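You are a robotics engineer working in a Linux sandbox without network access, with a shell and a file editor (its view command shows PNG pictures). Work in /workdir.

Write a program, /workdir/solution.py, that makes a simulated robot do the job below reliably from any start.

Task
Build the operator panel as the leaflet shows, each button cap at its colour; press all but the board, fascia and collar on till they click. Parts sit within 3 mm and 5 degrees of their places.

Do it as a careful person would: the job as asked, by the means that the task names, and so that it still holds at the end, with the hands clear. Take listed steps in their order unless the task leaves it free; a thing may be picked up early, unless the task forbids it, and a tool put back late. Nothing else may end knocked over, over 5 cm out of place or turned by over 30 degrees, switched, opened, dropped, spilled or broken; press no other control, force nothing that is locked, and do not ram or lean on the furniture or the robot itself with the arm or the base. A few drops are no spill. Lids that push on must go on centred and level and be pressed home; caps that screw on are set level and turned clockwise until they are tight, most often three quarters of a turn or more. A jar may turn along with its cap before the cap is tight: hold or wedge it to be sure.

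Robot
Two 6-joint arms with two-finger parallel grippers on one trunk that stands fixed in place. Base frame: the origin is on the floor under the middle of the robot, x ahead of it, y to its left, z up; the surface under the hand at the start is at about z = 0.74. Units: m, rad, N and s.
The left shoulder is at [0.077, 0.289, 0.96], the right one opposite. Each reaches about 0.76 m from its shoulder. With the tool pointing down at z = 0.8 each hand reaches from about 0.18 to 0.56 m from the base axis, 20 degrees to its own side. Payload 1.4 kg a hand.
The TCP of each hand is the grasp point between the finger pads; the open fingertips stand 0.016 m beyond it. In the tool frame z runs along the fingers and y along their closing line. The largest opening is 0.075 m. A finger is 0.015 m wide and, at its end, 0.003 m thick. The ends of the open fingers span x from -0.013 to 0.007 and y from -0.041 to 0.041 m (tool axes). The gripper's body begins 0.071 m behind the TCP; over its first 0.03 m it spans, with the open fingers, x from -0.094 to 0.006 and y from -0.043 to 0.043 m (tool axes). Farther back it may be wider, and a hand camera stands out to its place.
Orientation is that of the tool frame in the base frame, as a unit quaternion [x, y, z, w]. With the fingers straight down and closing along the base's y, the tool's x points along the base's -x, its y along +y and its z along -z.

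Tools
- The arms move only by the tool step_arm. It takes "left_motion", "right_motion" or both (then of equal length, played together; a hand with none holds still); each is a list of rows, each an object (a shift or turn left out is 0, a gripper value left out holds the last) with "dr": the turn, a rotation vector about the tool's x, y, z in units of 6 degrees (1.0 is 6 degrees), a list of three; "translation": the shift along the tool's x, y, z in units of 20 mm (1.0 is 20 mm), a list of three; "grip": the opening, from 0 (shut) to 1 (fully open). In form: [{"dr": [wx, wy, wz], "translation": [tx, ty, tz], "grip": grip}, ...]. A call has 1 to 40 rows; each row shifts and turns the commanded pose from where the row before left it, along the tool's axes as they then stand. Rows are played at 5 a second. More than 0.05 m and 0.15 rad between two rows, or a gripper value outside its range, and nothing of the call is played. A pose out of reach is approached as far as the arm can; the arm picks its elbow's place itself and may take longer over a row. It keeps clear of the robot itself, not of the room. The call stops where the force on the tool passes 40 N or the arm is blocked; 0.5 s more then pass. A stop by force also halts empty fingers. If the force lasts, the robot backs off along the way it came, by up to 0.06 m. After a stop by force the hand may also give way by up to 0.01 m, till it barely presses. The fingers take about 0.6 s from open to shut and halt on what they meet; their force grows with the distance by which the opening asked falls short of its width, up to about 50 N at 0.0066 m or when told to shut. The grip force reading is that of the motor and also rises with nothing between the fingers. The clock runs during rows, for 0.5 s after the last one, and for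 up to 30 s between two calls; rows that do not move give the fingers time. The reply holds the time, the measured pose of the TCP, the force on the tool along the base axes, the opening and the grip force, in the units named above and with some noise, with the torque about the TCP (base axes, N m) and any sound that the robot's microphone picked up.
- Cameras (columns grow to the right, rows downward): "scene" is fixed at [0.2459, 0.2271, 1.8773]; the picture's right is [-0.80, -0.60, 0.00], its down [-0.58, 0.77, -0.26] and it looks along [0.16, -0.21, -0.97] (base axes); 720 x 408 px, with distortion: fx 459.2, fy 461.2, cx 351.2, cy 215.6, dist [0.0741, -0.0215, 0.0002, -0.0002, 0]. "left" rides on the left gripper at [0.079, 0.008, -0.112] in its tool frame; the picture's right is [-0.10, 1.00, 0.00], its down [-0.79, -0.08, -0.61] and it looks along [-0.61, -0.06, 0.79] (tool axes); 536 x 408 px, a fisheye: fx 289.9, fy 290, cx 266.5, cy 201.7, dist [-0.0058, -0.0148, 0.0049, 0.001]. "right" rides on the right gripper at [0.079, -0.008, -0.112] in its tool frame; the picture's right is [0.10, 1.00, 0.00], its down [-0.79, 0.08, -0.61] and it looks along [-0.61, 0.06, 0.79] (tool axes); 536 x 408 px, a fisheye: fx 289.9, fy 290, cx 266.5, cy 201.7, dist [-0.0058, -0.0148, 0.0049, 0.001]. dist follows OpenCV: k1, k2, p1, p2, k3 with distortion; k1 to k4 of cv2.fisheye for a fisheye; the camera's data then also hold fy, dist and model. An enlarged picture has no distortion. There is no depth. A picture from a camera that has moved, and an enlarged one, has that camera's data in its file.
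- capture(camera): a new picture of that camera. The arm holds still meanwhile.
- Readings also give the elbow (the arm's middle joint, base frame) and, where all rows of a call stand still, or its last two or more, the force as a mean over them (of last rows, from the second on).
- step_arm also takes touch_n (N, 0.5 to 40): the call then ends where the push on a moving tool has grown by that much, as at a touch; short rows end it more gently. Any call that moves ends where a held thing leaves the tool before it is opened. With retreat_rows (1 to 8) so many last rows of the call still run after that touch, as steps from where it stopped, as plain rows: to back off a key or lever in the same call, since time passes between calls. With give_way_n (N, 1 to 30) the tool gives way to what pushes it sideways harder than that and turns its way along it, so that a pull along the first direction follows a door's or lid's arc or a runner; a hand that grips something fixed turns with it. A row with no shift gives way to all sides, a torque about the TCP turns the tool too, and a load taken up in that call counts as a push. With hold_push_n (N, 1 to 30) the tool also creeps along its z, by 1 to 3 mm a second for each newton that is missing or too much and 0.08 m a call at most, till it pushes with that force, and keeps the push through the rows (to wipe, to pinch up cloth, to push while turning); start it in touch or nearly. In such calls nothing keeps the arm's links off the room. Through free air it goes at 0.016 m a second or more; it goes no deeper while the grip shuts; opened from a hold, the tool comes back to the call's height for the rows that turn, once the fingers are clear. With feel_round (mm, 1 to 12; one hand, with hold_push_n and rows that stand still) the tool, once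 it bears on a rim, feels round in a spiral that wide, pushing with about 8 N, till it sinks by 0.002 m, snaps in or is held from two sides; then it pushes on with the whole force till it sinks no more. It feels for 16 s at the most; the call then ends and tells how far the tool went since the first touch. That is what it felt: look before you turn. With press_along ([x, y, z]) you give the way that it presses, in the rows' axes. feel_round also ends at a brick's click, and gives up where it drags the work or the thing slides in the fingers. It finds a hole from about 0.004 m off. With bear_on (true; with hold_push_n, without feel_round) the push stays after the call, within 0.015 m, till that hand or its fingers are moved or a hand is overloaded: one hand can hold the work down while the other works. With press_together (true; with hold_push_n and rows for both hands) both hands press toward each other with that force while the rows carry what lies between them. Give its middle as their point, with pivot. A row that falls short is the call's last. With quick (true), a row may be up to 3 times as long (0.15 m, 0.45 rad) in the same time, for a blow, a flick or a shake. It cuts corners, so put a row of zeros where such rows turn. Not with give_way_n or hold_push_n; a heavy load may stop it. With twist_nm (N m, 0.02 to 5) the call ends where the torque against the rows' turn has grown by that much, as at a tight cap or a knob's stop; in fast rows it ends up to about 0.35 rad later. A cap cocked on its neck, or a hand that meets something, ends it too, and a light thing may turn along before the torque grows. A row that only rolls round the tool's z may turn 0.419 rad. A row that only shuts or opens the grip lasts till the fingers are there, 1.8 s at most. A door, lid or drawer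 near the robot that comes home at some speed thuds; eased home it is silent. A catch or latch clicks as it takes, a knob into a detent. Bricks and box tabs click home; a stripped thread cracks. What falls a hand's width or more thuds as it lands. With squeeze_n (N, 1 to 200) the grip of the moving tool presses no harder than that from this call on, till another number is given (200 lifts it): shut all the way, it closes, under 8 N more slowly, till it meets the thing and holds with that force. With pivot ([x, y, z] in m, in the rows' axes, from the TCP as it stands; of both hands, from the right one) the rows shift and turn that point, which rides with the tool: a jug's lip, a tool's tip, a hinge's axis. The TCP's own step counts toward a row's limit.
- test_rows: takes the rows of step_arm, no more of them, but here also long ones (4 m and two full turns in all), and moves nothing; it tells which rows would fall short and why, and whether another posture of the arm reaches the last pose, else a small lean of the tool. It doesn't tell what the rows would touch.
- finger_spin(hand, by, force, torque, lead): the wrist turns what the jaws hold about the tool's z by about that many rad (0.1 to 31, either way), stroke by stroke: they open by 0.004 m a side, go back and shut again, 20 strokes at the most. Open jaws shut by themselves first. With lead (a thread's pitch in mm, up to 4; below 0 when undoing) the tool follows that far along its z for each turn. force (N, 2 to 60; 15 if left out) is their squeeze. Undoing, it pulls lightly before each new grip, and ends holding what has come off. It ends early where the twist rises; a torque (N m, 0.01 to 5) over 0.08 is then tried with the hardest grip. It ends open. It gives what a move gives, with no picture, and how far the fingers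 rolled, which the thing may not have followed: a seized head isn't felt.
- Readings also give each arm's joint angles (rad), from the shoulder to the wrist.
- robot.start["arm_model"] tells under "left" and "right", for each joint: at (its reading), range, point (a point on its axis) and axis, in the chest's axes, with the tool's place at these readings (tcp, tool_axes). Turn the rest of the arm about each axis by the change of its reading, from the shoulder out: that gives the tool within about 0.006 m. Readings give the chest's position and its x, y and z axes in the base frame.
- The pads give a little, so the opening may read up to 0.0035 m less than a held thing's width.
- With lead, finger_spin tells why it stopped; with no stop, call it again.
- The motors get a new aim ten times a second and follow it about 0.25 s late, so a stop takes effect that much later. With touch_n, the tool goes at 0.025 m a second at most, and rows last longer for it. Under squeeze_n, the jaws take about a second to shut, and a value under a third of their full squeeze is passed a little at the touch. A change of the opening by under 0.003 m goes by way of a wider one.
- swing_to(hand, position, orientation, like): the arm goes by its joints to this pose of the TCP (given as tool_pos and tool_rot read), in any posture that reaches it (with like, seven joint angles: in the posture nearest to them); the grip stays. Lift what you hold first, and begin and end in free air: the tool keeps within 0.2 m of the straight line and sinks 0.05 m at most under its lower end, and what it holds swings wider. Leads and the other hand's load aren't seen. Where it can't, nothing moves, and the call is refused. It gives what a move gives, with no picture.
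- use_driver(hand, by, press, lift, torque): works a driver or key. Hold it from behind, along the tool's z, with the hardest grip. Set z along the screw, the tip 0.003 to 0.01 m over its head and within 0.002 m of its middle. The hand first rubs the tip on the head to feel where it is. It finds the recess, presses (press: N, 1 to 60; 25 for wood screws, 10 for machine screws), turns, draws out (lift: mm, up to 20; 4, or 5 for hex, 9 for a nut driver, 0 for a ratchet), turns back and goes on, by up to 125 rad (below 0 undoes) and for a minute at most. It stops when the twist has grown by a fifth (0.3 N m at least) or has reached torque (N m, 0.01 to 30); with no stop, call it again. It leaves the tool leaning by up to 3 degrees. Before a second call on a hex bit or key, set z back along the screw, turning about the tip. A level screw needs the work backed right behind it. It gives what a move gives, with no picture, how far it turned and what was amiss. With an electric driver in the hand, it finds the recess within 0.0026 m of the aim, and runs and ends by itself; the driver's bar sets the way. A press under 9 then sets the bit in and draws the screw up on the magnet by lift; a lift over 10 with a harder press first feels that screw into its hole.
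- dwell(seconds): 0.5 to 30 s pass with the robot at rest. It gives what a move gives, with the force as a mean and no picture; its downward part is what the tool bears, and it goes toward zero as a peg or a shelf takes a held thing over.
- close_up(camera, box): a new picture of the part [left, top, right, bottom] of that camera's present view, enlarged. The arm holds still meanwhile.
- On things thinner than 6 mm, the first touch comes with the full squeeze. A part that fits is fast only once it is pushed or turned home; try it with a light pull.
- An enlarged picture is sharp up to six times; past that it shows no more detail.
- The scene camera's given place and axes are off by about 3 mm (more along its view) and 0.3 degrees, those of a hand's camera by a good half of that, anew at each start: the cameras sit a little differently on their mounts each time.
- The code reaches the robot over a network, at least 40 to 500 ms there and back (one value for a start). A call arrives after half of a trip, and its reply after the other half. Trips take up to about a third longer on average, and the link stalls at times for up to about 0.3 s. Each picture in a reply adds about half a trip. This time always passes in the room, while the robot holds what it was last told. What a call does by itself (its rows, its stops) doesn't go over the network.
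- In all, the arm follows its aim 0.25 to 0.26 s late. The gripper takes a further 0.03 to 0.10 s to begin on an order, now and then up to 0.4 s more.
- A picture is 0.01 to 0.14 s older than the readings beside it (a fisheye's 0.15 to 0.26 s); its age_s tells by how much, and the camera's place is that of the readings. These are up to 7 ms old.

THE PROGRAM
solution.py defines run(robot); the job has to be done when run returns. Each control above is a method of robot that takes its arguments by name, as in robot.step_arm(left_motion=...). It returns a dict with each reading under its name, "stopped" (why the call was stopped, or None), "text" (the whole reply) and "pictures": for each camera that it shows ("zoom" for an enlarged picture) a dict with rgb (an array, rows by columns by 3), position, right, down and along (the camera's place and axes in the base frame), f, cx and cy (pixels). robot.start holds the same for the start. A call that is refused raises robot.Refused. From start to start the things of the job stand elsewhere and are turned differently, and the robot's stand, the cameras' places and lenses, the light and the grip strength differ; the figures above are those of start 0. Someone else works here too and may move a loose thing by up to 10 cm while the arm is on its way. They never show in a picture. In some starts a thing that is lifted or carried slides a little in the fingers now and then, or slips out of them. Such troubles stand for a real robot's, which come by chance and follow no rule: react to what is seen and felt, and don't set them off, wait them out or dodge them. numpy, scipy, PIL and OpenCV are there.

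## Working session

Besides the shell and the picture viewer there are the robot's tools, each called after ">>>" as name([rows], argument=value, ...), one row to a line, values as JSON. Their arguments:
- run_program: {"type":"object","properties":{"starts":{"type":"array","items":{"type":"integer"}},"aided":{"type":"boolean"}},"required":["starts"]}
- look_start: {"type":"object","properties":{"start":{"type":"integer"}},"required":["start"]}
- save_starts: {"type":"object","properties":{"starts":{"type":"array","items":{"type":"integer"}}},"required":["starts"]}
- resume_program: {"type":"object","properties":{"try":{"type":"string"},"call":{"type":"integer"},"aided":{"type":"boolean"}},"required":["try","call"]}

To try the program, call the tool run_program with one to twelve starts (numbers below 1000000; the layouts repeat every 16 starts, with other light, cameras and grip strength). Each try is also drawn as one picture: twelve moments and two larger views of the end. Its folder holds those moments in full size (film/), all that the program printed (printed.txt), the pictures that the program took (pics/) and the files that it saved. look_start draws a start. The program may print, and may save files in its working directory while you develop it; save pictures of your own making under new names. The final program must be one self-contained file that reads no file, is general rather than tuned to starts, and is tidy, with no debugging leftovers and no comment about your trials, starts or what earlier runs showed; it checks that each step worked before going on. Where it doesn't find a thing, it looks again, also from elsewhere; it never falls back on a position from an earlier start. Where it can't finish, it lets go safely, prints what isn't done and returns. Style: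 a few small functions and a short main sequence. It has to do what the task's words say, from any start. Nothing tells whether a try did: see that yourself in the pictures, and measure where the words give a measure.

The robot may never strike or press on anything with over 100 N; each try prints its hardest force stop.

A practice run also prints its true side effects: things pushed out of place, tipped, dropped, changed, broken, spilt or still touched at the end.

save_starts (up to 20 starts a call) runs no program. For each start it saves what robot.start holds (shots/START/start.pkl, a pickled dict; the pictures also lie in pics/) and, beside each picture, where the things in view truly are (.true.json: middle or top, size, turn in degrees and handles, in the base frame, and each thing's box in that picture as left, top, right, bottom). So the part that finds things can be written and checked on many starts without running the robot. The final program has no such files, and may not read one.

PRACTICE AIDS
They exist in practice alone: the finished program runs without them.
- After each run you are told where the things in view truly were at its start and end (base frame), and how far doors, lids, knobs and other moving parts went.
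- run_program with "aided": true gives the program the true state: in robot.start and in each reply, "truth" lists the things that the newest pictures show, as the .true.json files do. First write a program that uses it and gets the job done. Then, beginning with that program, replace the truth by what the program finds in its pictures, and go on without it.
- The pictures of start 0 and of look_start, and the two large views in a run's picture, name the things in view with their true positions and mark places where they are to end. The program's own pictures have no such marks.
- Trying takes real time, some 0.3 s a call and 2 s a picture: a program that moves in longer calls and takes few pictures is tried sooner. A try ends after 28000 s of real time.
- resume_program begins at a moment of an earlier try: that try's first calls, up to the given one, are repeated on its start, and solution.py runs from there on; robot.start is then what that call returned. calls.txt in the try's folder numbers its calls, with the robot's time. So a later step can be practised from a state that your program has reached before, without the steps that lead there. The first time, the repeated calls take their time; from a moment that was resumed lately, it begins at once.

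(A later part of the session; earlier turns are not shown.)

```bash
cd /workdir && ls && wc -l src/*.py && cat src/1_geom.py src/2_kin.py src/3_shapes.py
```

```text
build.py
dv.py
fit0.py
geo.pkl
geo.py
hooks.py
lib0.py
mksnap.py
mont.py
old
pics
rect.py
runs
sh.py
shots
solution.py
src
start0
t1.py
t10.py
t11.py
t12.py
t13.py
t14.py
t15.py
t2.py
t3.py
t4.py
t5.py
t6.py
t7.py
t8.py
t9.py
topv.py
v
x
   83 src/1_geom.py
   99 src/2_kin.py
  127 src/3_shapes.py
  234 src/4_vision.py
  133 src/5_arm.py
  215 src/6_survey.py
  202 src/7_plan.py
  203 src/8_skills.py
   33 src/9_main.py
 1329 total
"""Builds the operator panel with two arms and their hand cameras.

Lengths are in millimetres, angles in radians, heights from the table top. A pose is a
4 x 4 matrix. A part's own frame has its origin under its middle, x to the operator's
right and y away from the operator.
"""
import re
from copy import copy
from functools import cached_property

import cv2
import numpy as np
from numpy.linalg import inv, norm
from scipy.optimize import least_squares, linear_sum_assignment
from scipy.spatial.transform import Rotation

DEG = np.pi / 180
TABLE = np.array([0, 0, 740])


class Trouble(Exception):
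    """A step went wrong."""


# ---------------------------------------------------------------- poses

def shift(x=0, y=0, z=0):
    offset = np.stack(np.broadcast_arrays(x, y, z), -1)
    T = np.tile(np.eye(4), offset.shape[:-1] + (1, 1))
    T[..., :3, 3] = offset
    return T


def turn(axis, angle):
    i, j = {'x': (1, 2), 'y': (2, 0), 'z': (0, 1)}[axis]
    T = np.tile(np.eye(4), np.shape(angle) + (1, 1))
    T[..., i, i] = T[..., j, j] = np.cos(angle)
    T[..., j, i] = np.sin(angle)
    T[..., i, j] = -T[..., j, i]
    return T


def twist(v):
    """The pose of a shift and a rotation vector."""
    T = shift(*v[:3])
    T[:3, :3] = Rotation.from_rotvec(v[3:]).as_matrix()
    return T


def untwist(T):
    return np.concatenate([T[..., :3, 3], Rotation.from_matrix(T[..., :3, :3]).as_rotvec()], -1)


def apply(T, points):
    return np.asarray(points) @ np.swapaxes(T[..., :3, :3], -1, -2) + (
        T[..., None, :3, 3] if T.ndim > 2 else T[:3, 3])


def heading(T):
    """The turn of a pose about the vertical, taken from its y axis."""
    return np.arctan2(-T[..., 0, 1], T[..., 1, 1])


def tilt(T):
    return np.arccos(np.clip(T[..., 2, 2], -1, 1))


def wrap(angle):
    return (angle + np.pi) % (2 * np.pi) - np.pi


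def level(T, z=0):
    """The upright pose at height z under a pose."""
    return shift(T[0, 3], T[1, 3], z) @ turn('z', heading(T))


DOWN = turn('y', np.pi)


def aim(point, yaw, pitch):
    """A tool pose with a level closing line; pitch leans the fingers forward."""
    return shift(*point) @ turn('z', yaw) @ turn('y', -pitch) @ DOWN


# ---------------------------------------------------------------- arm kinematics

BASES = {'left': (60, 300, 220), 'right': (60, -300, 220)}
UPPER, FORE, KINK = 264, np.hypot(245, 60), np.arctan2(60, 245)
WRIST = shift(-44, 0, -166.3)
LOW = np.array([-2.2, -1.536, KINK, -1.536, -1.536, -2.059])
HIGH = np.array([2.2, 2.059, 3.054, 1.536, 1.536, 2.059])
STIFFNESS = np.array([80, 80, 80, 10, 10, 10]) * 1000


def forward(q):
    """The tool pose, from the arm's base, for joint angles."""
    a, b, c, d, e, f = np.moveaxis(q, -1, 0)
    return (turn('z', a) @ shift(20) @ turn('y', b) @ shift(z=UPPER) @ turn('y', c - np.pi / 2)
            @ shift(245, 0, 60) @ turn('y', d - np.pi / 2) @ shift(z=-74) @ turn('x', e)
            @ turn('z', f) @ DOWN @ inv(WRIST))


def inverse(T):
    """Joint angles for a tool pose; out of reach, the elbow's angle is past its limit."""
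    x, y, z = np.moveaxis((T @ WRIST)[..., :3, 3], -1, 0)
    a = np.arctan2(y, x)
    M = turn('z', -a) @ T @ DOWN
    lean = np.arctan2(M[..., 0, 2], M[..., 2, 2])
    r, z = np.hypot(x, y) - 20 + 74 * np.sin(lean), z + 74 * np.cos(lean)
    cosine = (r * r + z * z - UPPER ** 2 - FORE ** 2) / (2 * UPPER * FORE)
    bend = np.arccos(np.clip(cosine, -1, 1)) - np.maximum(cosine - 1, 0) * 10
    b = np.arctan2(r, z) - np.arctan2(FORE * np.sin(bend), UPPER + FORE * np.cos(bend))
    return np.stack([a, b, bend + KINK, lean + np.pi - b - bend - KINK,
                     -np.arcsin(np.clip(M[..., 1, 2], -1, 1)),
                     np.arctan2(M[..., 1, 0], M[..., 1, 1])], -1)


def weight_torques(q):
    """What the arm's weight puts on each joint, up to a factor."""
    _, b, c, d, e, _ = np.moveaxis(q, -1, 0)
    hand = np.sin(b + c + d) * np.cos(e)
    fore = 0.392 * np.sin(b + c) - 0.096 * np.cos(b + c) + 0.12 * hand
    return np.stack([0 * b, 0.58 * np.sin(b) + fore, fore, hand,
                     -np.cos(b + c + d) * np.sin(e), 0 * b], -1)


class Calibration:
    """Links the readings of an arm to where its tool truly is.

    The terms are joint offsets, sag per joint, the pose of the base and that of the tool.
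    """
    SPREAD = np.array([0.05] * 6 + [0.04] * 6 + [30, 30, 10, 0.015, 0.015, 0.07]
                      + [1, 1, 1.5, 0.006, 0.006, 0.006])

    def __init__(self, side):
        self.base = shift(*BASES[side])
        self.terms = np.zeros(len(self.SPREAD))
        self.sights = []

    def parts(self, terms):
        return terms[:6], terms[6:12], self.base @ twist(terms[12:18]), twist(terms[18:])

    def true_pose(self, reading, terms=None):
        offset, sag, base, tool = self.parts(self.terms if terms is None else terms)
        q = inverse(inv(self.base) @ reading)
        return base @ forward(q + offset + sag * weight_torques(q)) @ tool

    def joints(self, T):
        """The joint readings at which the tool is truly at T, and their room to the limits."""
        offset, sag, base, tool = self.parts(self.terms)
        q = true = inverse(inv(base) @ T @ inv(tool))
        for _ in range(3):
            q = true - offset - sag * weight_torques(q)
        room = np.minimum(q - LOW, HIGH - q)
        room[..., 2] = np.minimum(room[..., 2], true[..., 2] - KINK) - 0.2
        return q, room.min(-1)

    def command(self, T, force=0, point=(0, 0, 0)):
        """The command that holds the tool at T while a point of its frame presses down.

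        The joints are springs, so each is led by the torque that the force needs of it.
        """
        q = self.joints(T)[0]
        ahead, behind = (apply(forward(q[..., None, :] + np.eye(6) * step), [point])[..., 0, 2]
                         for step in (1e-4, -1e-4))
        return self.base @ forward(q - np.asarray(force)[..., None] * (ahead - behind) / 2e-4 / STIFFNESS)

    def learn(self, reading, seen, landmark, covariance):
        """Refits the terms after a landmark of known pose was seen from the tool."""
        floor = np.diag(np.square([0.3, 0.3, 0.3, 0.002, 0.002, 0.002]))
        whiten = np.linalg.cholesky(inv(covariance + floor)).T
        self.sights.append((reading, seen, inv(landmark), whiten))
        readings, seens, homes, whitens = map(np.array, zip(*self.sights))

        def misfit(scaled):
            error = untwist(homes @ self.true_pose(readings, scaled * self.SPREAD) @ seens)
            return np.r_[(whitens @ error[..., None]).ravel(), scaled]

        best = least_squares(misfit, self.terms / self.SPREAD, loss='soft_l1', f_scale=2,
                             diff_step=1e-4, max_nfev=15)
        self.terms = best.x * self.SPREAD


# ---------------------------------------------------------------- shapes

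DARKER, EITHER, LIGHTER, UNSEEN = -1, 0, 1, None
CAP_XS = (-70, -42, -14, 14, 42, 70)
CORNERS = ((-108, 63), (108, 63), (108, -63), (-108, -63))
POTS = ((-85, 32), (-85, -8))
RELAYS = ((-48, -19), (44, -19))
RACK_XS = (-66, -22, 22, 66)
POST = (75, 18)
DISPLAY = (-12, 22)


def ring(x, y, z, hx, hy=None, r=None):
    """A level outline: a circle of radius hx, or a rectangle with corners of radius r."""
    hy, r = (hx, hx) if hy is None else (hy, r or 0)
    angle = (np.arange(4)[:, None] + np.linspace(0, 1, 9 if r > 1 else 2)) * np.pi / 2
    sx, sy = np.array([[1, -1, -1, 1], [1, 1, -1, -1]])[..., None]
    return np.stack([x + sx * (hx - r) + r * np.cos(angle), y + sy * (hy - r) + r * np.sin(angle),
                     z + 0 * angle], -1).reshape(-1, 3)


def line(shade, *outline):
    """A visible outline, with the shade of its inside against its outside."""
    return ring(*outline), shade, False


def block(shade, x, y, heights, *size):
    """A solid prism. It shows its silhouette and hides what lies behind it."""
    return np.vstack([ring(x, y, z, *size) for z in heights]), shade, True


def lathe(shade, x, y, *profile):
    """A convex solid of revolution through (height, radius) pairs."""
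    return np.vstack([ring(x, y, z, r) for z, r in profile]), shade, True


def frame(heights, hx, hy, x0, x1, y0, y1):
    """Four solid bars between a rectangle and an opening in it."""
    spans = ((-hx, x0, -hy, hy), (x1, hx, -hy, hy), (x0, x1, -hy, y0), (x0, x1, y1, hy))
    return [block(UNSEEN, (a + b) / 2, (c + d) / 2, heights, (b - a) / 2, (d - c) / 2)
            for a, b, c, d in spans]


def silhouette(solid):
    """The outline of a solid that is hollow or made of other pieces."""
    return solid[0], solid[1], False


SHAPES = {
    'housing': [
        silhouette(block(EITHER, 0, 0, (2.6, 40), 120, 75, 5)),
        line(LIGHTER, 0, 0, 40, 120, 75, 5), line(DARKER, 0, 0, 40, 117, 72, 1),
        *frame((0, 40), 120, 75, -117, 117, -72, 72), block(UNSEEN, 0, 0, (0, 5), 117, 72),
        block(UNSEEN, 0, 84, (12, 29), 7.5, 9),
        *[piece for x, y in CORNERS for piece in (
            line(LIGHTER, x, y, 40, 8), line(DARKER, x, y, 40, 3), block(UNSEEN, x, y, (0, 39.5), 7))],
        *[line(EITHER, x, y, 11.6, 4.7) for x, y in ((-88, 52), (0, 52), (88, 52), (0, -52))],
        *[lathe(EITHER, x, -52, (11.6, 2), (19.6, 2), (21.6, 0.8)) for x in (-88, 88)]],
    'rack': [
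        block(EITHER, 0, 0, (0.6, 18), 90, 14, 3), line(LIGHTER, 0, 0, 18, 90, 14, 3),
        *[line(DARKER, x, 0, 18, 3.45) for x in RACK_XS]],
    'leaflet': [
        (np.array([[x, y, z] for x in (-200, 200) for y, z in ((0, 0.6), (131, 312))]), EITHER, False),
        *[block(UNSEEN, 0, 110 + z / 5, (z, z + 24), 200, 110 - z / 5) for z in range(0, 312, 24)]],
    'board': [
        block(EITHER, 0, 0, (0, 2), 98, 64, 1.5),
        *[line(EITHER, x, -52, 2, 2.9) for x in (-88, 88)],
        *[piece for x in CAP_XS for piece in (
            block(EITHER, x, -47, (2, 8.9), 6, 6),
            lathe(LIGHTER, x, -47, (8.9, 3), (44.4, 3), (46, 1.4)))],
        *[piece for x, y in POTS for piece in (
            block(EITHER, x, y, (2, 10.7), 7, 7),
            lathe(EITHER, x, y, (10.7, 3.4), (44.4, 3.4), (46, 1.8)))],
        block(EITHER, *POST, (2, 19.6), 12, 12),
        lathe(EITHER, *POST, (19.6, 7.7), (52, 7.7), (54, 5.7)),
        block(EITHER, -2, -18, (2, 22), 15, 10.5), block(EITHER, 50, 55, (2, 12.7), 20, 5),
        block(EITHER, *DISPLAY, (2, 9.7), 33, 13), block(UNSEEN, *DISPLAY, (9.7, 16), 28, 8.5),
        *[piece for x, y in RELAYS for piece in (
            block(EITHER, x, y, (2, 5.6), 11, 9), line(LIGHTER, x, y, 13.6, 5.5, 3.5),
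            block(UNSEEN, x, y, (5.6, 13), 6, 4))]],
    'fascia': [
        silhouette(block(DARKER, 0, 0, (5, 13), 120, 75, 5)),
        *frame((5, 13), 120, 75, -50, 26, 4, 40),
        line(EITHER, *DISPLAY, 13, 38, 18), line(EITHER, *POST, 13, 9.1),
        *[line(DARKER, x, y, 13, 3.5) for x, y in CORNERS],
        *[line(EITHER, x, y, 13, 4.2) for x, y in POTS],
        *[piece for x in CAP_XS for piece in (
            line(DARKER, x, -47, 13, 4), line(LIGHTER, x, -68.6, 13, 9.3, 1.8))]],
    'screen': [block(EITHER, 0, 0, (0.5, 15), 36, 15.8, 1.2), line(EITHER, 0, 0, 15.3, 33.5, 13)],
    'relay': [block(EITHER, 0, 0, (0.5, 18.8), 11, 8.9, 0.6), line(EITHER, 0, 0, 18.8, 11, 8.9, 1.1)],
    'rivet': [lathe(EITHER, 0, 0, (15.2, 7), (24.5, 7), (26, 5.9)), line(EITHER, 0, 0, 26, 5.9),
              lathe(EITHER, 0, 0, (0, 1.3), (2.35, 2.8), (15.2, 2.8))],
    'window': [block(EITHER, 0, 0, (6, 14.5), 44, 24, 3), line(LIGHTER, 0, 0, 14.5, 44, 24, 3),
               line(DARKER, 0, 0, 14.5, 34, 14), block(UNSEEN, 0, 0, (0, 6), 37, 17)],
    'cap': [lathe(EITHER, 0, 0, (0.3, 9), (14.7, 9), (16, 8)), line(EITHER, 0, 0, 16, 8)],
    'knob': [lathe(EITHER, 0, 0, (0.4, 10.9), (16.6, 10.9), (17.8, 10)), line(EITHER, 0, 0, 17.8, 10)],
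    'collar': [block(EITHER, 0, 0, (0.5, 8.8), 22), line(LIGHTER, 0, 0, 8.8, 22), line(DARKER, 0, 0, 8.8, 8.7)],
    'mushroom': [lathe(EITHER, 0, 0, (10, 18), (19, 18), (21.7, 16)), line(EITHER, 0, 0, 21.7, 16),
                 block(EITHER, 0, 0, (0.4, 10), 12)],
}
SYMMETRY = {'housing': 1, 'leaflet': 1, 'board': 1, 'fascia': 1, 'rack': 2, 'screen': 2, 'relay': 2, 'window': 2}


class Thing:
    """Something on the table, with the pose at which it was last seen."""

    def __init__(self, kind, pose, colour=None):
        self.kind, self.pose, self.colour = kind, pose, colour
        self.pieces = SHAPES[kind]
        self.solids = [points for points, _, solid in self.pieces if solid]
        self.points = np.vstack(self.solids)
        self.boxes = np.array([[points.min(0), points.max(0)] for points in self.solids])
        self.size = self.points.max(0) * [2, 2, 1]
        self.middle = np.array([0, 0, self.size[2] / 2])
        self.round = kind not in SYMMETRY
        self.loose = kind not in ('housing', 'rack', 'leaflet')

    def __str__(self):
        return f'{self.colour} cap' if self.kind == 'cap' else self.kind

    def body(self):
        return apply(self.pose, self.points)

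    def centre(self):
        return apply(self.pose, self.middle)
```

View /workdir/v/a.png

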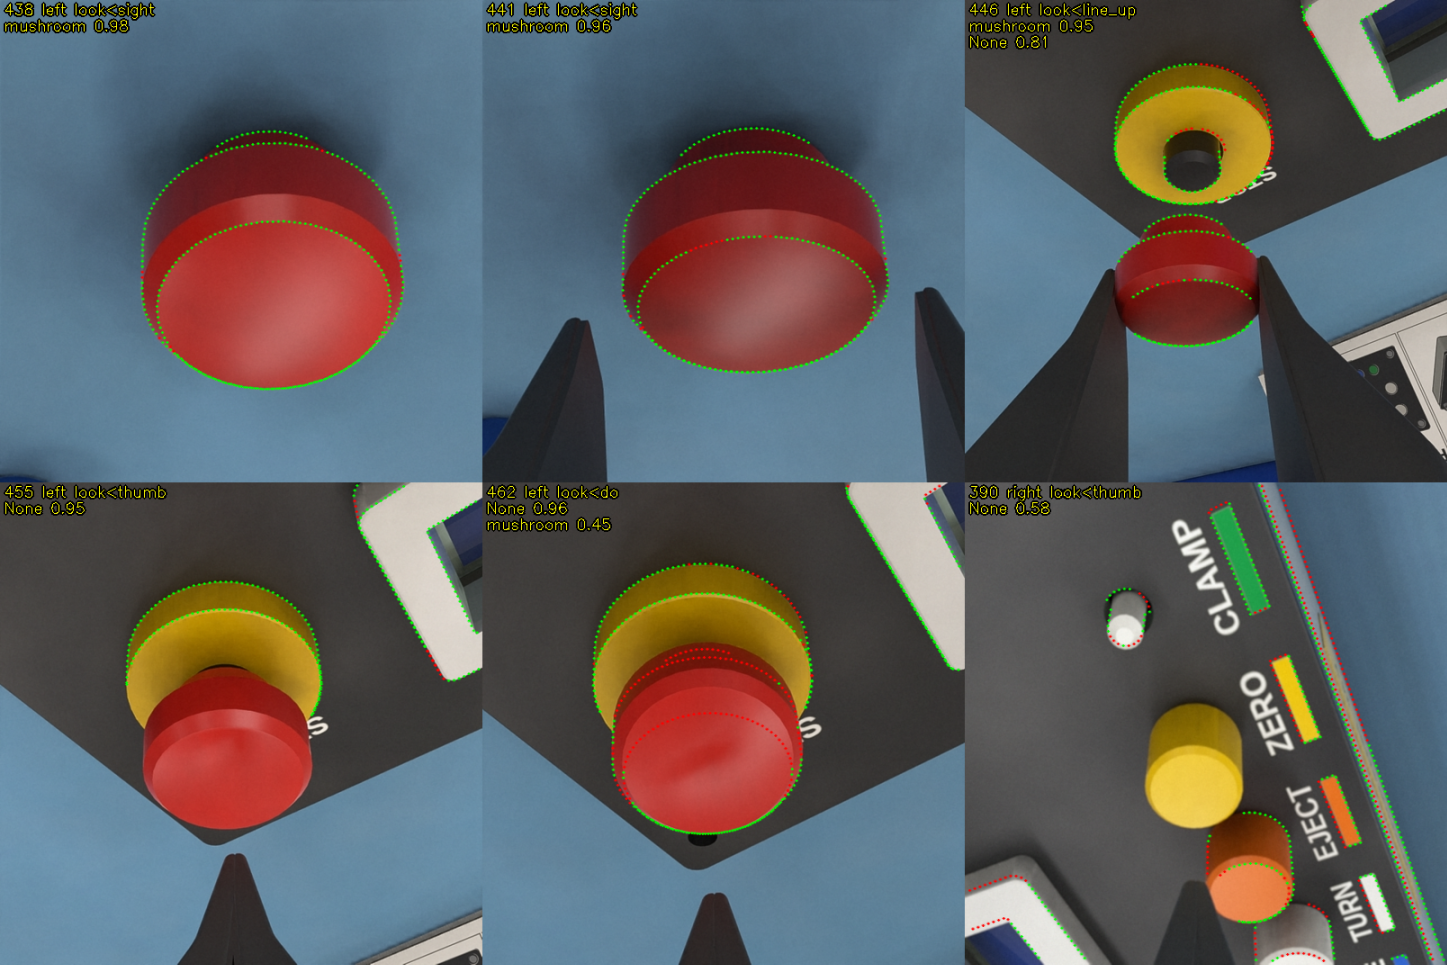

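```bash
cd /workdir && cat src/4_vision.py src/5_arm.py
```

```text
# ---------------------------------------------------------------- pictures

BENCH = np.array([105, 150, 183])
HUES = {'red': (-20, 12), 'orange': (12, 35), 'yellow': (35, 70), 'green': (90, 175),
        'blue': (219, 255)}
FINGER = np.array([[x, y, z] for x, z, thick in (
    (4.2, 16, 2), (5.7, 14, 2.8), (-6.2, 16, 2), (-9.2, 13, 2.8), (5.7, -14, 7.7), (-30, -11, 7.7))
    for y in (0.4, thick)])
FINGER_ROOT = np.array([[x, y, z] for x, z, thick in (
    (6, -11, 7.5), (-30, -11, 7.5), (6, -66, 32), (-100, -56, 24)) for y in (0, thick)])
PALM = np.array([[x, y, z] for x in (10, -108) for y in (-75, 75) for z in (-58, -110)])


def both_fingers(points, width):
    return [(points + [0, width / 2, 0]) * [1, side, 1] for side in (1, -1)]


def picture_pose(picture):
    axes = np.c_[picture['right'], picture['down'], picture['along']]
    return twist(np.r_[np.multiply(picture['position'], 1000) - TABLE,
                       Rotation.from_matrix(axes).as_rotvec()])


def hidden(points, eye, boxes):
    """Tells for each point and box whether the box lies between the point and the eye."""
    ray = eye - points
    start = points + ray / norm(ray, axis=1, keepdims=True)
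    crossings = (boxes - start[:, None, None]) / (ray[:, None, None] + 1e-9)
    enter, leave = crossings.min(2).max(-1), crossings.max(2).min(-1)
    return (enter < leave) & (leave > 0) & (enter < 1)


class View:
    """A close-up from a hand camera, with the camera's true pose."""

    def __init__(self, picture, camera, tool, width, gain):
        self.rgb, self.camera, self.tool, self.gain = picture['rgb'], camera, tool, gain
        self.f, self.c = picture['f'], np.array([picture['cx'], picture['cy']])
        self.smooth = cv2.GaussianBlur(self.rgb.astype(np.float32), (0, 0), 0.8)
        self.eye, self.from_world = camera[:3, 3], inv(camera)
        hand = [PALM, *both_fingers(FINGER, width), *both_fingers(FINGER_ROOT, width)]
        self.hand = self.cover([apply(tool, points) for points in hand], 3 + self.f / 130)

    def depth(self, points):
        return apply(self.from_world, points)[..., 2]

    def pixels(self, points):
        local = apply(self.from_world, points)
        return self.c + self.f * local[..., :2] / np.maximum(local[..., 2:], 1)

    def ground(self, pixels, z):
        """Where the rays through some pixels meet the height z."""
        flat = (pixels - self.c) / self.f
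        rays = np.concatenate([flat, np.ones_like(flat[..., :1])], -1) @ self.camera[:3, :3].T
        return self.eye + rays * (z - self.eye[2]) / np.minimum(rays[..., 2:], -1e-3)

    def cover(self, hulls, margin=0):
        """A mask of what some convex bodies cover."""
        mask = np.zeros(self.rgb.shape[:2], np.uint8)
        for points in hulls:
            outline = cv2.convexHull(np.clip(self.pixels(points), -9999, 9999).round().astype(np.int32))
            cv2.fillConvexPoly(mask, outline, 1)
            if margin:
                cv2.polylines(mask, [outline], True, 1, int(2 * margin))
        return mask > 0

    def at(self, image, pixels):
        u, v = np.float32(pixels[..., 0]), np.float32(pixels[..., 1])
        return cv2.remap(image, u, v, cv2.INTER_LINEAR, borderMode=cv2.BORDER_REPLICATE)

    def clear(self, pixels):
        """Tells which pixels are in the picture and not on the hand."""
        good = ((pixels > 3) & (pixels < np.array(self.hand.shape[::-1]) - 4)).all(-1)
        good[good] = ~self.hand[tuple(pixels[good].astype(int).T[::-1])]
        return good

    def bench_gain(self):
        """The gains that bring the table top to its usual colour."""
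        hue, saturation, _ = cv2.split(cv2.cvtColor(self.smooth, cv2.COLOR_RGB2HSV))
        bench = (abs(hue - 205) < 15) & (abs(saturation - 0.5) < 0.2)
        return BENCH / np.median(self.smooth[bench], 0) if bench.mean() > 0.1 else np.ones(3)

    @cached_property
    def colours(self):
        """A mask for each colour name."""
        hue, saturation, value = cv2.split(cv2.cvtColor(np.float32(self.smooth * self.gain), cv2.COLOR_RGB2HSV))
        hue = np.where(hue > 330, hue - 360, hue)
        masks = {name: (hue >= low) & (hue < high) & (saturation > 0.33) & (value > 35)
                 for name, (low, high) in HUES.items()}
        masks['bench'] = (hue > 192) & (hue < 219) & (saturation > 0.28) & (value > 50)
        rest = ~np.any(list(masks.values()), 0)
        masks['black'], masks['white'] = rest & (value < 110), rest & (value >= 110)
        return {name: mask & ~self.hand for name, mask in masks.items()}

    @cached_property
    def stencil(self):
        """The same view with a light table and everything else dark."""
        other = copy(self)
        other.smooth = cv2.GaussianBlur(np.float32(np.dstack([self.colours['bench']] * 3)) * 100, (0, 0), 1.2)
        return other

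    def outline(self, pieces, T, others=()):
        """Points on the outlines of a shape at pose T that can be seen, with normals and shades."""
        found = []
        for index, (points, shade, _) in enumerate(pieces):
            world = apply(T, points)
            depth = self.depth(world)
            if shade is UNSEEN or depth.min() < 10:
                continue
            pixels = self.pixels(world)
            i = cv2.convexHull(np.float32(pixels), returnPoints=False).ravel()
            j = np.roll(i, -1)
            side = pixels[j] - pixels[i]
            length = norm(side, axis=1) + 1e-9
            ends = np.cumsum(length)
            count = int(np.clip(ends[-1] / 6, 12, 3000))
            along = (np.arange(count) + 0.5) * ends[-1] / count
            k = np.searchsorted(ends, along)
            t = 1 - (ends[k] - along) / length[k]
            t = (t * depth[i[k]] / (t * depth[i[k]] + (1 - t) * depth[j[k]]))[:, None]
            found.append(np.c_[points[i[k]] * (1 - t) + points[j[k]] * t,
                               side[k, ::-1] * [1, -1] / length[k, None],
                               np.full((count, 2), (shade, index))])
        found = np.vstack(found + [np.zeros((0, 7))])
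        found = found[self.clear(self.pixels(apply(T, found[:, :3])))]
        solid = np.flatnonzero([piece[2] for piece in pieces])
        boxes = np.array([[points.min(0), points.max(0)] for points, _, _ in pieces])[solid]
        behind = hidden(found[:, :3], apply(inv(T), self.eye), boxes)
        found = found[~(behind & (found[:, 6:] != solid)).any(1)]
        for other in others:
            local = inv(other.pose)
            found = found[~hidden(apply(local @ T, found[:, :3]), apply(local, self.eye), other.boxes).any(1)]
        return found[:, :3], found[:, 3:5], found[:, 5]

    def edges(self, pixels, normals, shades, reach):
        """The way along each normal to the nearest good edge, and how much that edge counts."""
        steps = np.arange(-reach - 1.5, reach + 1.6, 0.5)
        across = pixels[:, None] + normals[:, None] * steps[:, None]
        along = (normals[:, ::-1] * [1, -1])[:, None]
        profile = sum(self.at(self.smooth, across + k * along) for k in (-1, 0, 1)) / 3
        change = profile[:, 4:] - profile[:, :-4]
        size = norm(change, axis=2) * (change.sum(2) * shades[:, None] <= 0)
        before, middle, after = size[:, :-2], size[:, 1:-1], size[:, 2:]
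        strength = middle * np.sqrt(70 / (profile[:, 3:-3].mean(2) + 5))
        score = ((middle >= before) & (middle > after)) * strength / (strength + 25)
        k = (score * np.exp(-0.72 * (steps[3:-3] / reach) ** 2)).argmax(1)
        a, b, c, strength, score = (m[np.arange(len(k)), k] for m in (before, middle, after, strength, score))
        way = steps[3:-3][k] + 0.25 * (a - c) / np.minimum(a - 2 * b + c, -1e-6)
        good = (score > 0) & (strength > 5)
        return way * good, good * strength / (strength + 12)

    def fit(self, pieces, T, spread, others=(), axes=None, prior=None, reaches=(10, 6, 4, 3, 2)):
        """Moves a shape onto the picture's edges.

        The shape is expected at the prior pose, within spread along and about the given axes.
        Returns its pose, the share of its outline that was found, and the pose's covariance.
        """
        prior = T if prior is None else prior
        axes = prior if axes is None else axes
        stiffness = np.diag(1 / np.square(spread))
        for reach in reaches:
            points, normals, shades = self.outline(pieces, T, others)
            if len(points) < 10:
                return prior, 0, inv(stiffness)
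            zoom = max(self.f / np.median(self.depth(apply(T, points))) / 5, 1)
            reach *= zoom
            pixels = self.pixels(apply(T, points))
            way, worth = self.edges(pixels, normals, shades, reach)
            goals = pixels + normals * way[:, None]
            for scale in (reach / 2, reach / 3, reach / 4):
                world = apply(T, points)
                pixels = self.pixels(world)
                miss = ((goals - pixels) * normals).sum(1)
                weight = worth / (1 + (miss / scale) ** 2) ** 2 * 60 / len(points)
                slope = np.c_[self.f * normals, -((pixels - self.c) * normals).sum(1)]
                slope = slope / self.depth(world)[:, None] @ (self.from_world @ axes)[:3, :3]
                slope = np.c_[slope, np.cross(apply(inv(axes), world), slope)]
                normal = slope.T @ (slope * weight[:, None]) + stiffness
                pull = slope.T @ (weight * miss) - stiffness @ untwist(inv(axes) @ T @ inv(prior) @ axes)
                T = axes @ twist(np.linalg.solve(normal, pull)) @ inv(axes) @ T
        return T, np.mean((worth > 0) & (abs(miss) < 1.2 * zoom)), inv(normal)

    def search(self, pieces, guesses, span, others=()):
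        """Slides a shape over the picture, from each guess; returns the pose that matches best."""
        blurred = cv2.GaussianBlur(self.smooth, (0, 0), 1.5)
        slope = cv2.Sobel(blurred, -1, 1, 0) + 1j * cv2.Sobel(blurred, -1, 0, 1)
        slope = np.take_along_axis(slope, abs(slope).argmax(2)[..., None], 2)[..., 0]
        field = slope ** 2 / (abs(slope) + 1e-6) / (abs(slope) + 25) * ~self.hand
        field = np.float32(np.dstack([field.real, field.imag]))
        best = (-1, guesses[0])
        for T in guesses:
            points, normals, _ = self.outline(pieces, T, others)
            if len(points) < 10:
                continue
            keep = slice(None, None, 1 + len(points) // 300)
            world, (nx, ny) = apply(T, points[keep]), normals[keep].T
            middle = world.mean(0)
            most = min(span * self.f / self.depth(middle), 80)
            moves = np.mgrid[-most:most:2.5, -most:most:2.5].reshape(2, -1).T
            seen = self.at(field, self.pixels(world) + moves[:, None])
            scores = (seen * np.c_[nx * nx - ny * ny, 2 * nx * ny]).sum(2).mean(1)
            if scores.max() > best[0]:
                moved = self.ground(self.pixels(middle) + moves[scores.argmax()], middle[2])
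                best = (scores.max(), shift(*(moved - middle)) @ T)
        return best[1]

    def locate(self, pieces, guess, spread, span, others=(), tries=6):
        """Fits a shape that stands on the table from a rough guess, first by its silhouette."""
        body = [(pieces[0][0], DARKER, True)]
        jitter = np.random.default_rng(0).normal(size=(tries, 6)) * np.minimum(spread, (0, 0, 99, 1, 1, 0.1))
        best = (guess, 0, None)
        for k in range(tries):
            T = self.stencil.search(body, [guess @ twist(jitter[k] * 0.7 * (k > 0))], span, others)
            T = self.stencil.fit(body, T, spread, others, prior=guess, reaches=(30, 20, 12, 8))[0]
            best = max(best, self.fit(pieces, T, spread, others, prior=guess), key=lambda found: found[1])
            if best[1] > 0.85:
                break
        return best


def blobs(mask, least):
    """The connected patches of a mask, as arrays of pixels, largest first."""
    opened = cv2.morphologyEx(np.uint8(mask), cv2.MORPH_OPEN, np.ones((3, 3), np.uint8))
    _, labels, stats, _ = cv2.connectedComponentsWithStats(opened)
    order = [k for k in np.argsort(-stats[:, 4]) if k and stats[k, 4] >= least]
    return [np.argwhere(labels == k)[:, ::-1].astype(float) for k in order]


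def rectangle(view, blob, z):
    """The pose on the table, length and width of the rectangle round a blob at height z."""
    (x, y), (a, b), angle = cv2.minAreaRect(np.float32(view.ground(blob, z)[:, :2]))
    return shift(x, y) @ turn('z', (angle + 90 * (b > a)) * DEG), max(a, b), min(a, b)


# ---------------------------------------------------------------- arms

OPEN = 75
FISHEYE = np.array([536, 408])


def sweep(base, start, end, step):
    """Poses from start to end, the wrist going round the arm's base and the tool turning evenly."""
    ends = []
    for T in (start, end):
        x, y, z = (inv(base) @ T @ WRIST)[:3, 3]
        yaw, roll, lean = Rotation.from_matrix((T @ DOWN)[:3, :3]).as_euler('ZXY')
        ends.append(np.array([np.arctan2(y, x), np.hypot(x, y), z, wrap(yaw - np.arctan2(y, x)), roll, lean]))

    def poses(count):
        a, r, z, yaw, roll, lean = np.linspace(*ends, count + 1).T
        return (base @ turn('z', a) @ shift(r, 0, z) @ turn('z', yaw) @ turn('x', roll)
                @ turn('y', lean) @ DOWN @ inv(WRIST))

    trial = poses(16)
    moves = untwist(inv(trial[:-1]) @ trial[1:])
    longest = max(norm(moves[:, :3], axis=1).max() / step, norm(moves[:, 3:], axis=1).max() / 0.13)
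    return poses(int(16 * longest) + 1)[1:]


class Arm:
    """One arm, moved by true poses of its tool."""

    def __init__(self, robot, side):
        self.robot, self.side = robot, side
        self.calibration = Calibration(side)
        self.base = self.calibration.base
        self.sounds = []
        self.take(robot.start)
        self.picture = robot.start['pictures'][side]
        self.given_mount = inv(self.reading) @ picture_pose(self.picture)
        self.mount = self.given_mount
        self.gain = np.ones(3)

    def take(self, reply):
        side = self.side
        self.reading = twist(np.r_[np.multiply(reply[side + '_tool_pos'], 1000) - TABLE,
                                   Rotation.from_quat(reply[side + '_tool_rot']).as_rotvec()])
        self.width = reply[side + '_width'] * 1000
        self.reply = reply
        self.sounds += re.findall(r'\b(snap|click|pop)\b', ' '.join(re.findall('heard:.*', reply.get('text', ''))))

    @property
    def pose(self):
        return self.calibration.true_pose(self.reading)

    def clicked(self):
        """Tells whether a part has clicked home, and not popped out again, since the last pick."""
        return bool(self.sounds) and self.sounds[-1] != 'pop'

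    def step(self, rows, **options):
        self.take(self.robot.step_arm(**{self.side + '_motion': rows}, **options))

    def rows(self, commands):
        """The rows that lead from where the tool is through some commands."""
        commands = np.concatenate([[self.reading], commands])
        moves = untwist(inv(commands[:-1]) @ commands[1:])
        return [{'translation': list(move[:3] / 20), 'dr': list(move[3:] / (6 * DEG))} for move in moves]

    def go(self, *stations, step=40, width=None):
        """Moves through some poses in free air, step millimetres a row at the most."""
        starts = [self.pose, *stations[:-1]]
        path = np.concatenate([sweep(self.base, a, b, step) for a, b in zip(starts, stations)])
        rows = self.rows(self.calibration.command(path)) + [{}] * (2 + (step > 15))
        if width is not None:
            rows[0]['grip'] = min(width / OPEN, 1)
        for first in range(0, len(rows), 40):
            self.step(rows[first:first + 40])
            if self.reply['stopped']:
                raise Trouble(f"the {self.side} arm was stopped: {self.reply['stopped']}")

    def settle(self, pose, tolerance):
        """Moves to a pose nearby and corrects what the joints' friction leaves over."""
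        self.go(pose, step=8)
        for _ in range(4):
            miss = (self.pose - pose)[:3, 3]
            if norm(miss[:2]) < tolerance and abs(miss[2]) < 2:
                break
            self.go(shift(z=np.clip(miss[2], -1, 1)) @ pose, step=8)

    def touch(self, pose, force):
        """Moves slowly to a pose below, or until something is met."""
        self.step(self.rows(self.calibration.command(sweep(self.base, self.pose, pose, 3))) + [{}], touch_n=force)

    def press(self, point, depth, force, stir=0):
        """Presses a point of the tool's frame down and eases off; it may stir meanwhile."""
        count = 24 if stir else 5
        forces = force * np.r_[np.linspace(0, 1, 8), np.ones(count), np.linspace(1, 0, 6)]
        angle = np.pad(np.linspace(0, 4 * np.pi, count), (8, 6))
        radius = stir * np.minimum(angle, 2 * np.pi) / (2 * np.pi)
        poses = shift(radius * np.cos(angle), radius * np.sin(angle),
                      -depth * np.minimum(np.arange(1, len(forces) + 1) / 6, 1)) @ self.pose
        self.step(self.rows(self.calibration.command(poses, forces, point)) + [{}])

    def grip(self, width):
        self.step([{'grip': min(width / OPEN, 1)}, {}, {}, {}])

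    def station(self, inward, radius, z, pitch, swivel=0):
        """A pose by its bearing from the arm's base toward the other arm; angles in degrees."""
        bearing = inward * DEG * (1 if self.side == 'right' else -1)
        return (shift(*BASES[self.side][:2]) @ turn('z', bearing) @ shift(radius, 0, z)
                @ turn('z', swivel * DEG) @ turn('y', -pitch * DEG) @ DOWN)

    def fisheye(self, points, tool):
        """Where points lie in the camera's whole picture when the tool is at some pose."""
        local = apply(inv(tool @ self.mount), points)
        off = norm(local[..., :2], axis=-1, keepdims=True) + 1e-9
        return (local[..., :2] / off * np.arctan2(off, local[..., 2:]) * self.picture['f']
                + [self.picture['cx'], self.picture['cy']])

    def close_up(self, box):
        picture = self.robot.close_up(camera=self.side, box=[int(edge) for edge in box])['pictures']['zoom']
        self.reading = picture_pose(picture) @ inv(self.given_mount)
        return View(picture, self.pose @ self.mount, self.pose, self.width, self.gain)

    def look(self, points, margin=10):
        """A close-up of some points and a margin round them."""
        padded = np.concatenate([np.atleast_2d(points) + way for way in np.r_[np.eye(3), -np.eye(3)] * margin])
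        pixels = np.clip(self.fisheye(padded, self.pose), 0, FISHEYE)
        half = np.maximum(np.ptp(pixels, axis=0) / 2, 45)
        middle = np.clip((pixels.min(0) + pixels.max(0)) / 2, half, FISHEYE - half)
        return self.close_up([*(middle - half), *(middle + half)])

    def learn(self, view, seen, covariance, home):
        """Improves the calibration with a landmark that was seen at one pose and is at another."""
        self.calibration.learn(self.reading, inv(view.tool) @ seen, home, covariance)
```

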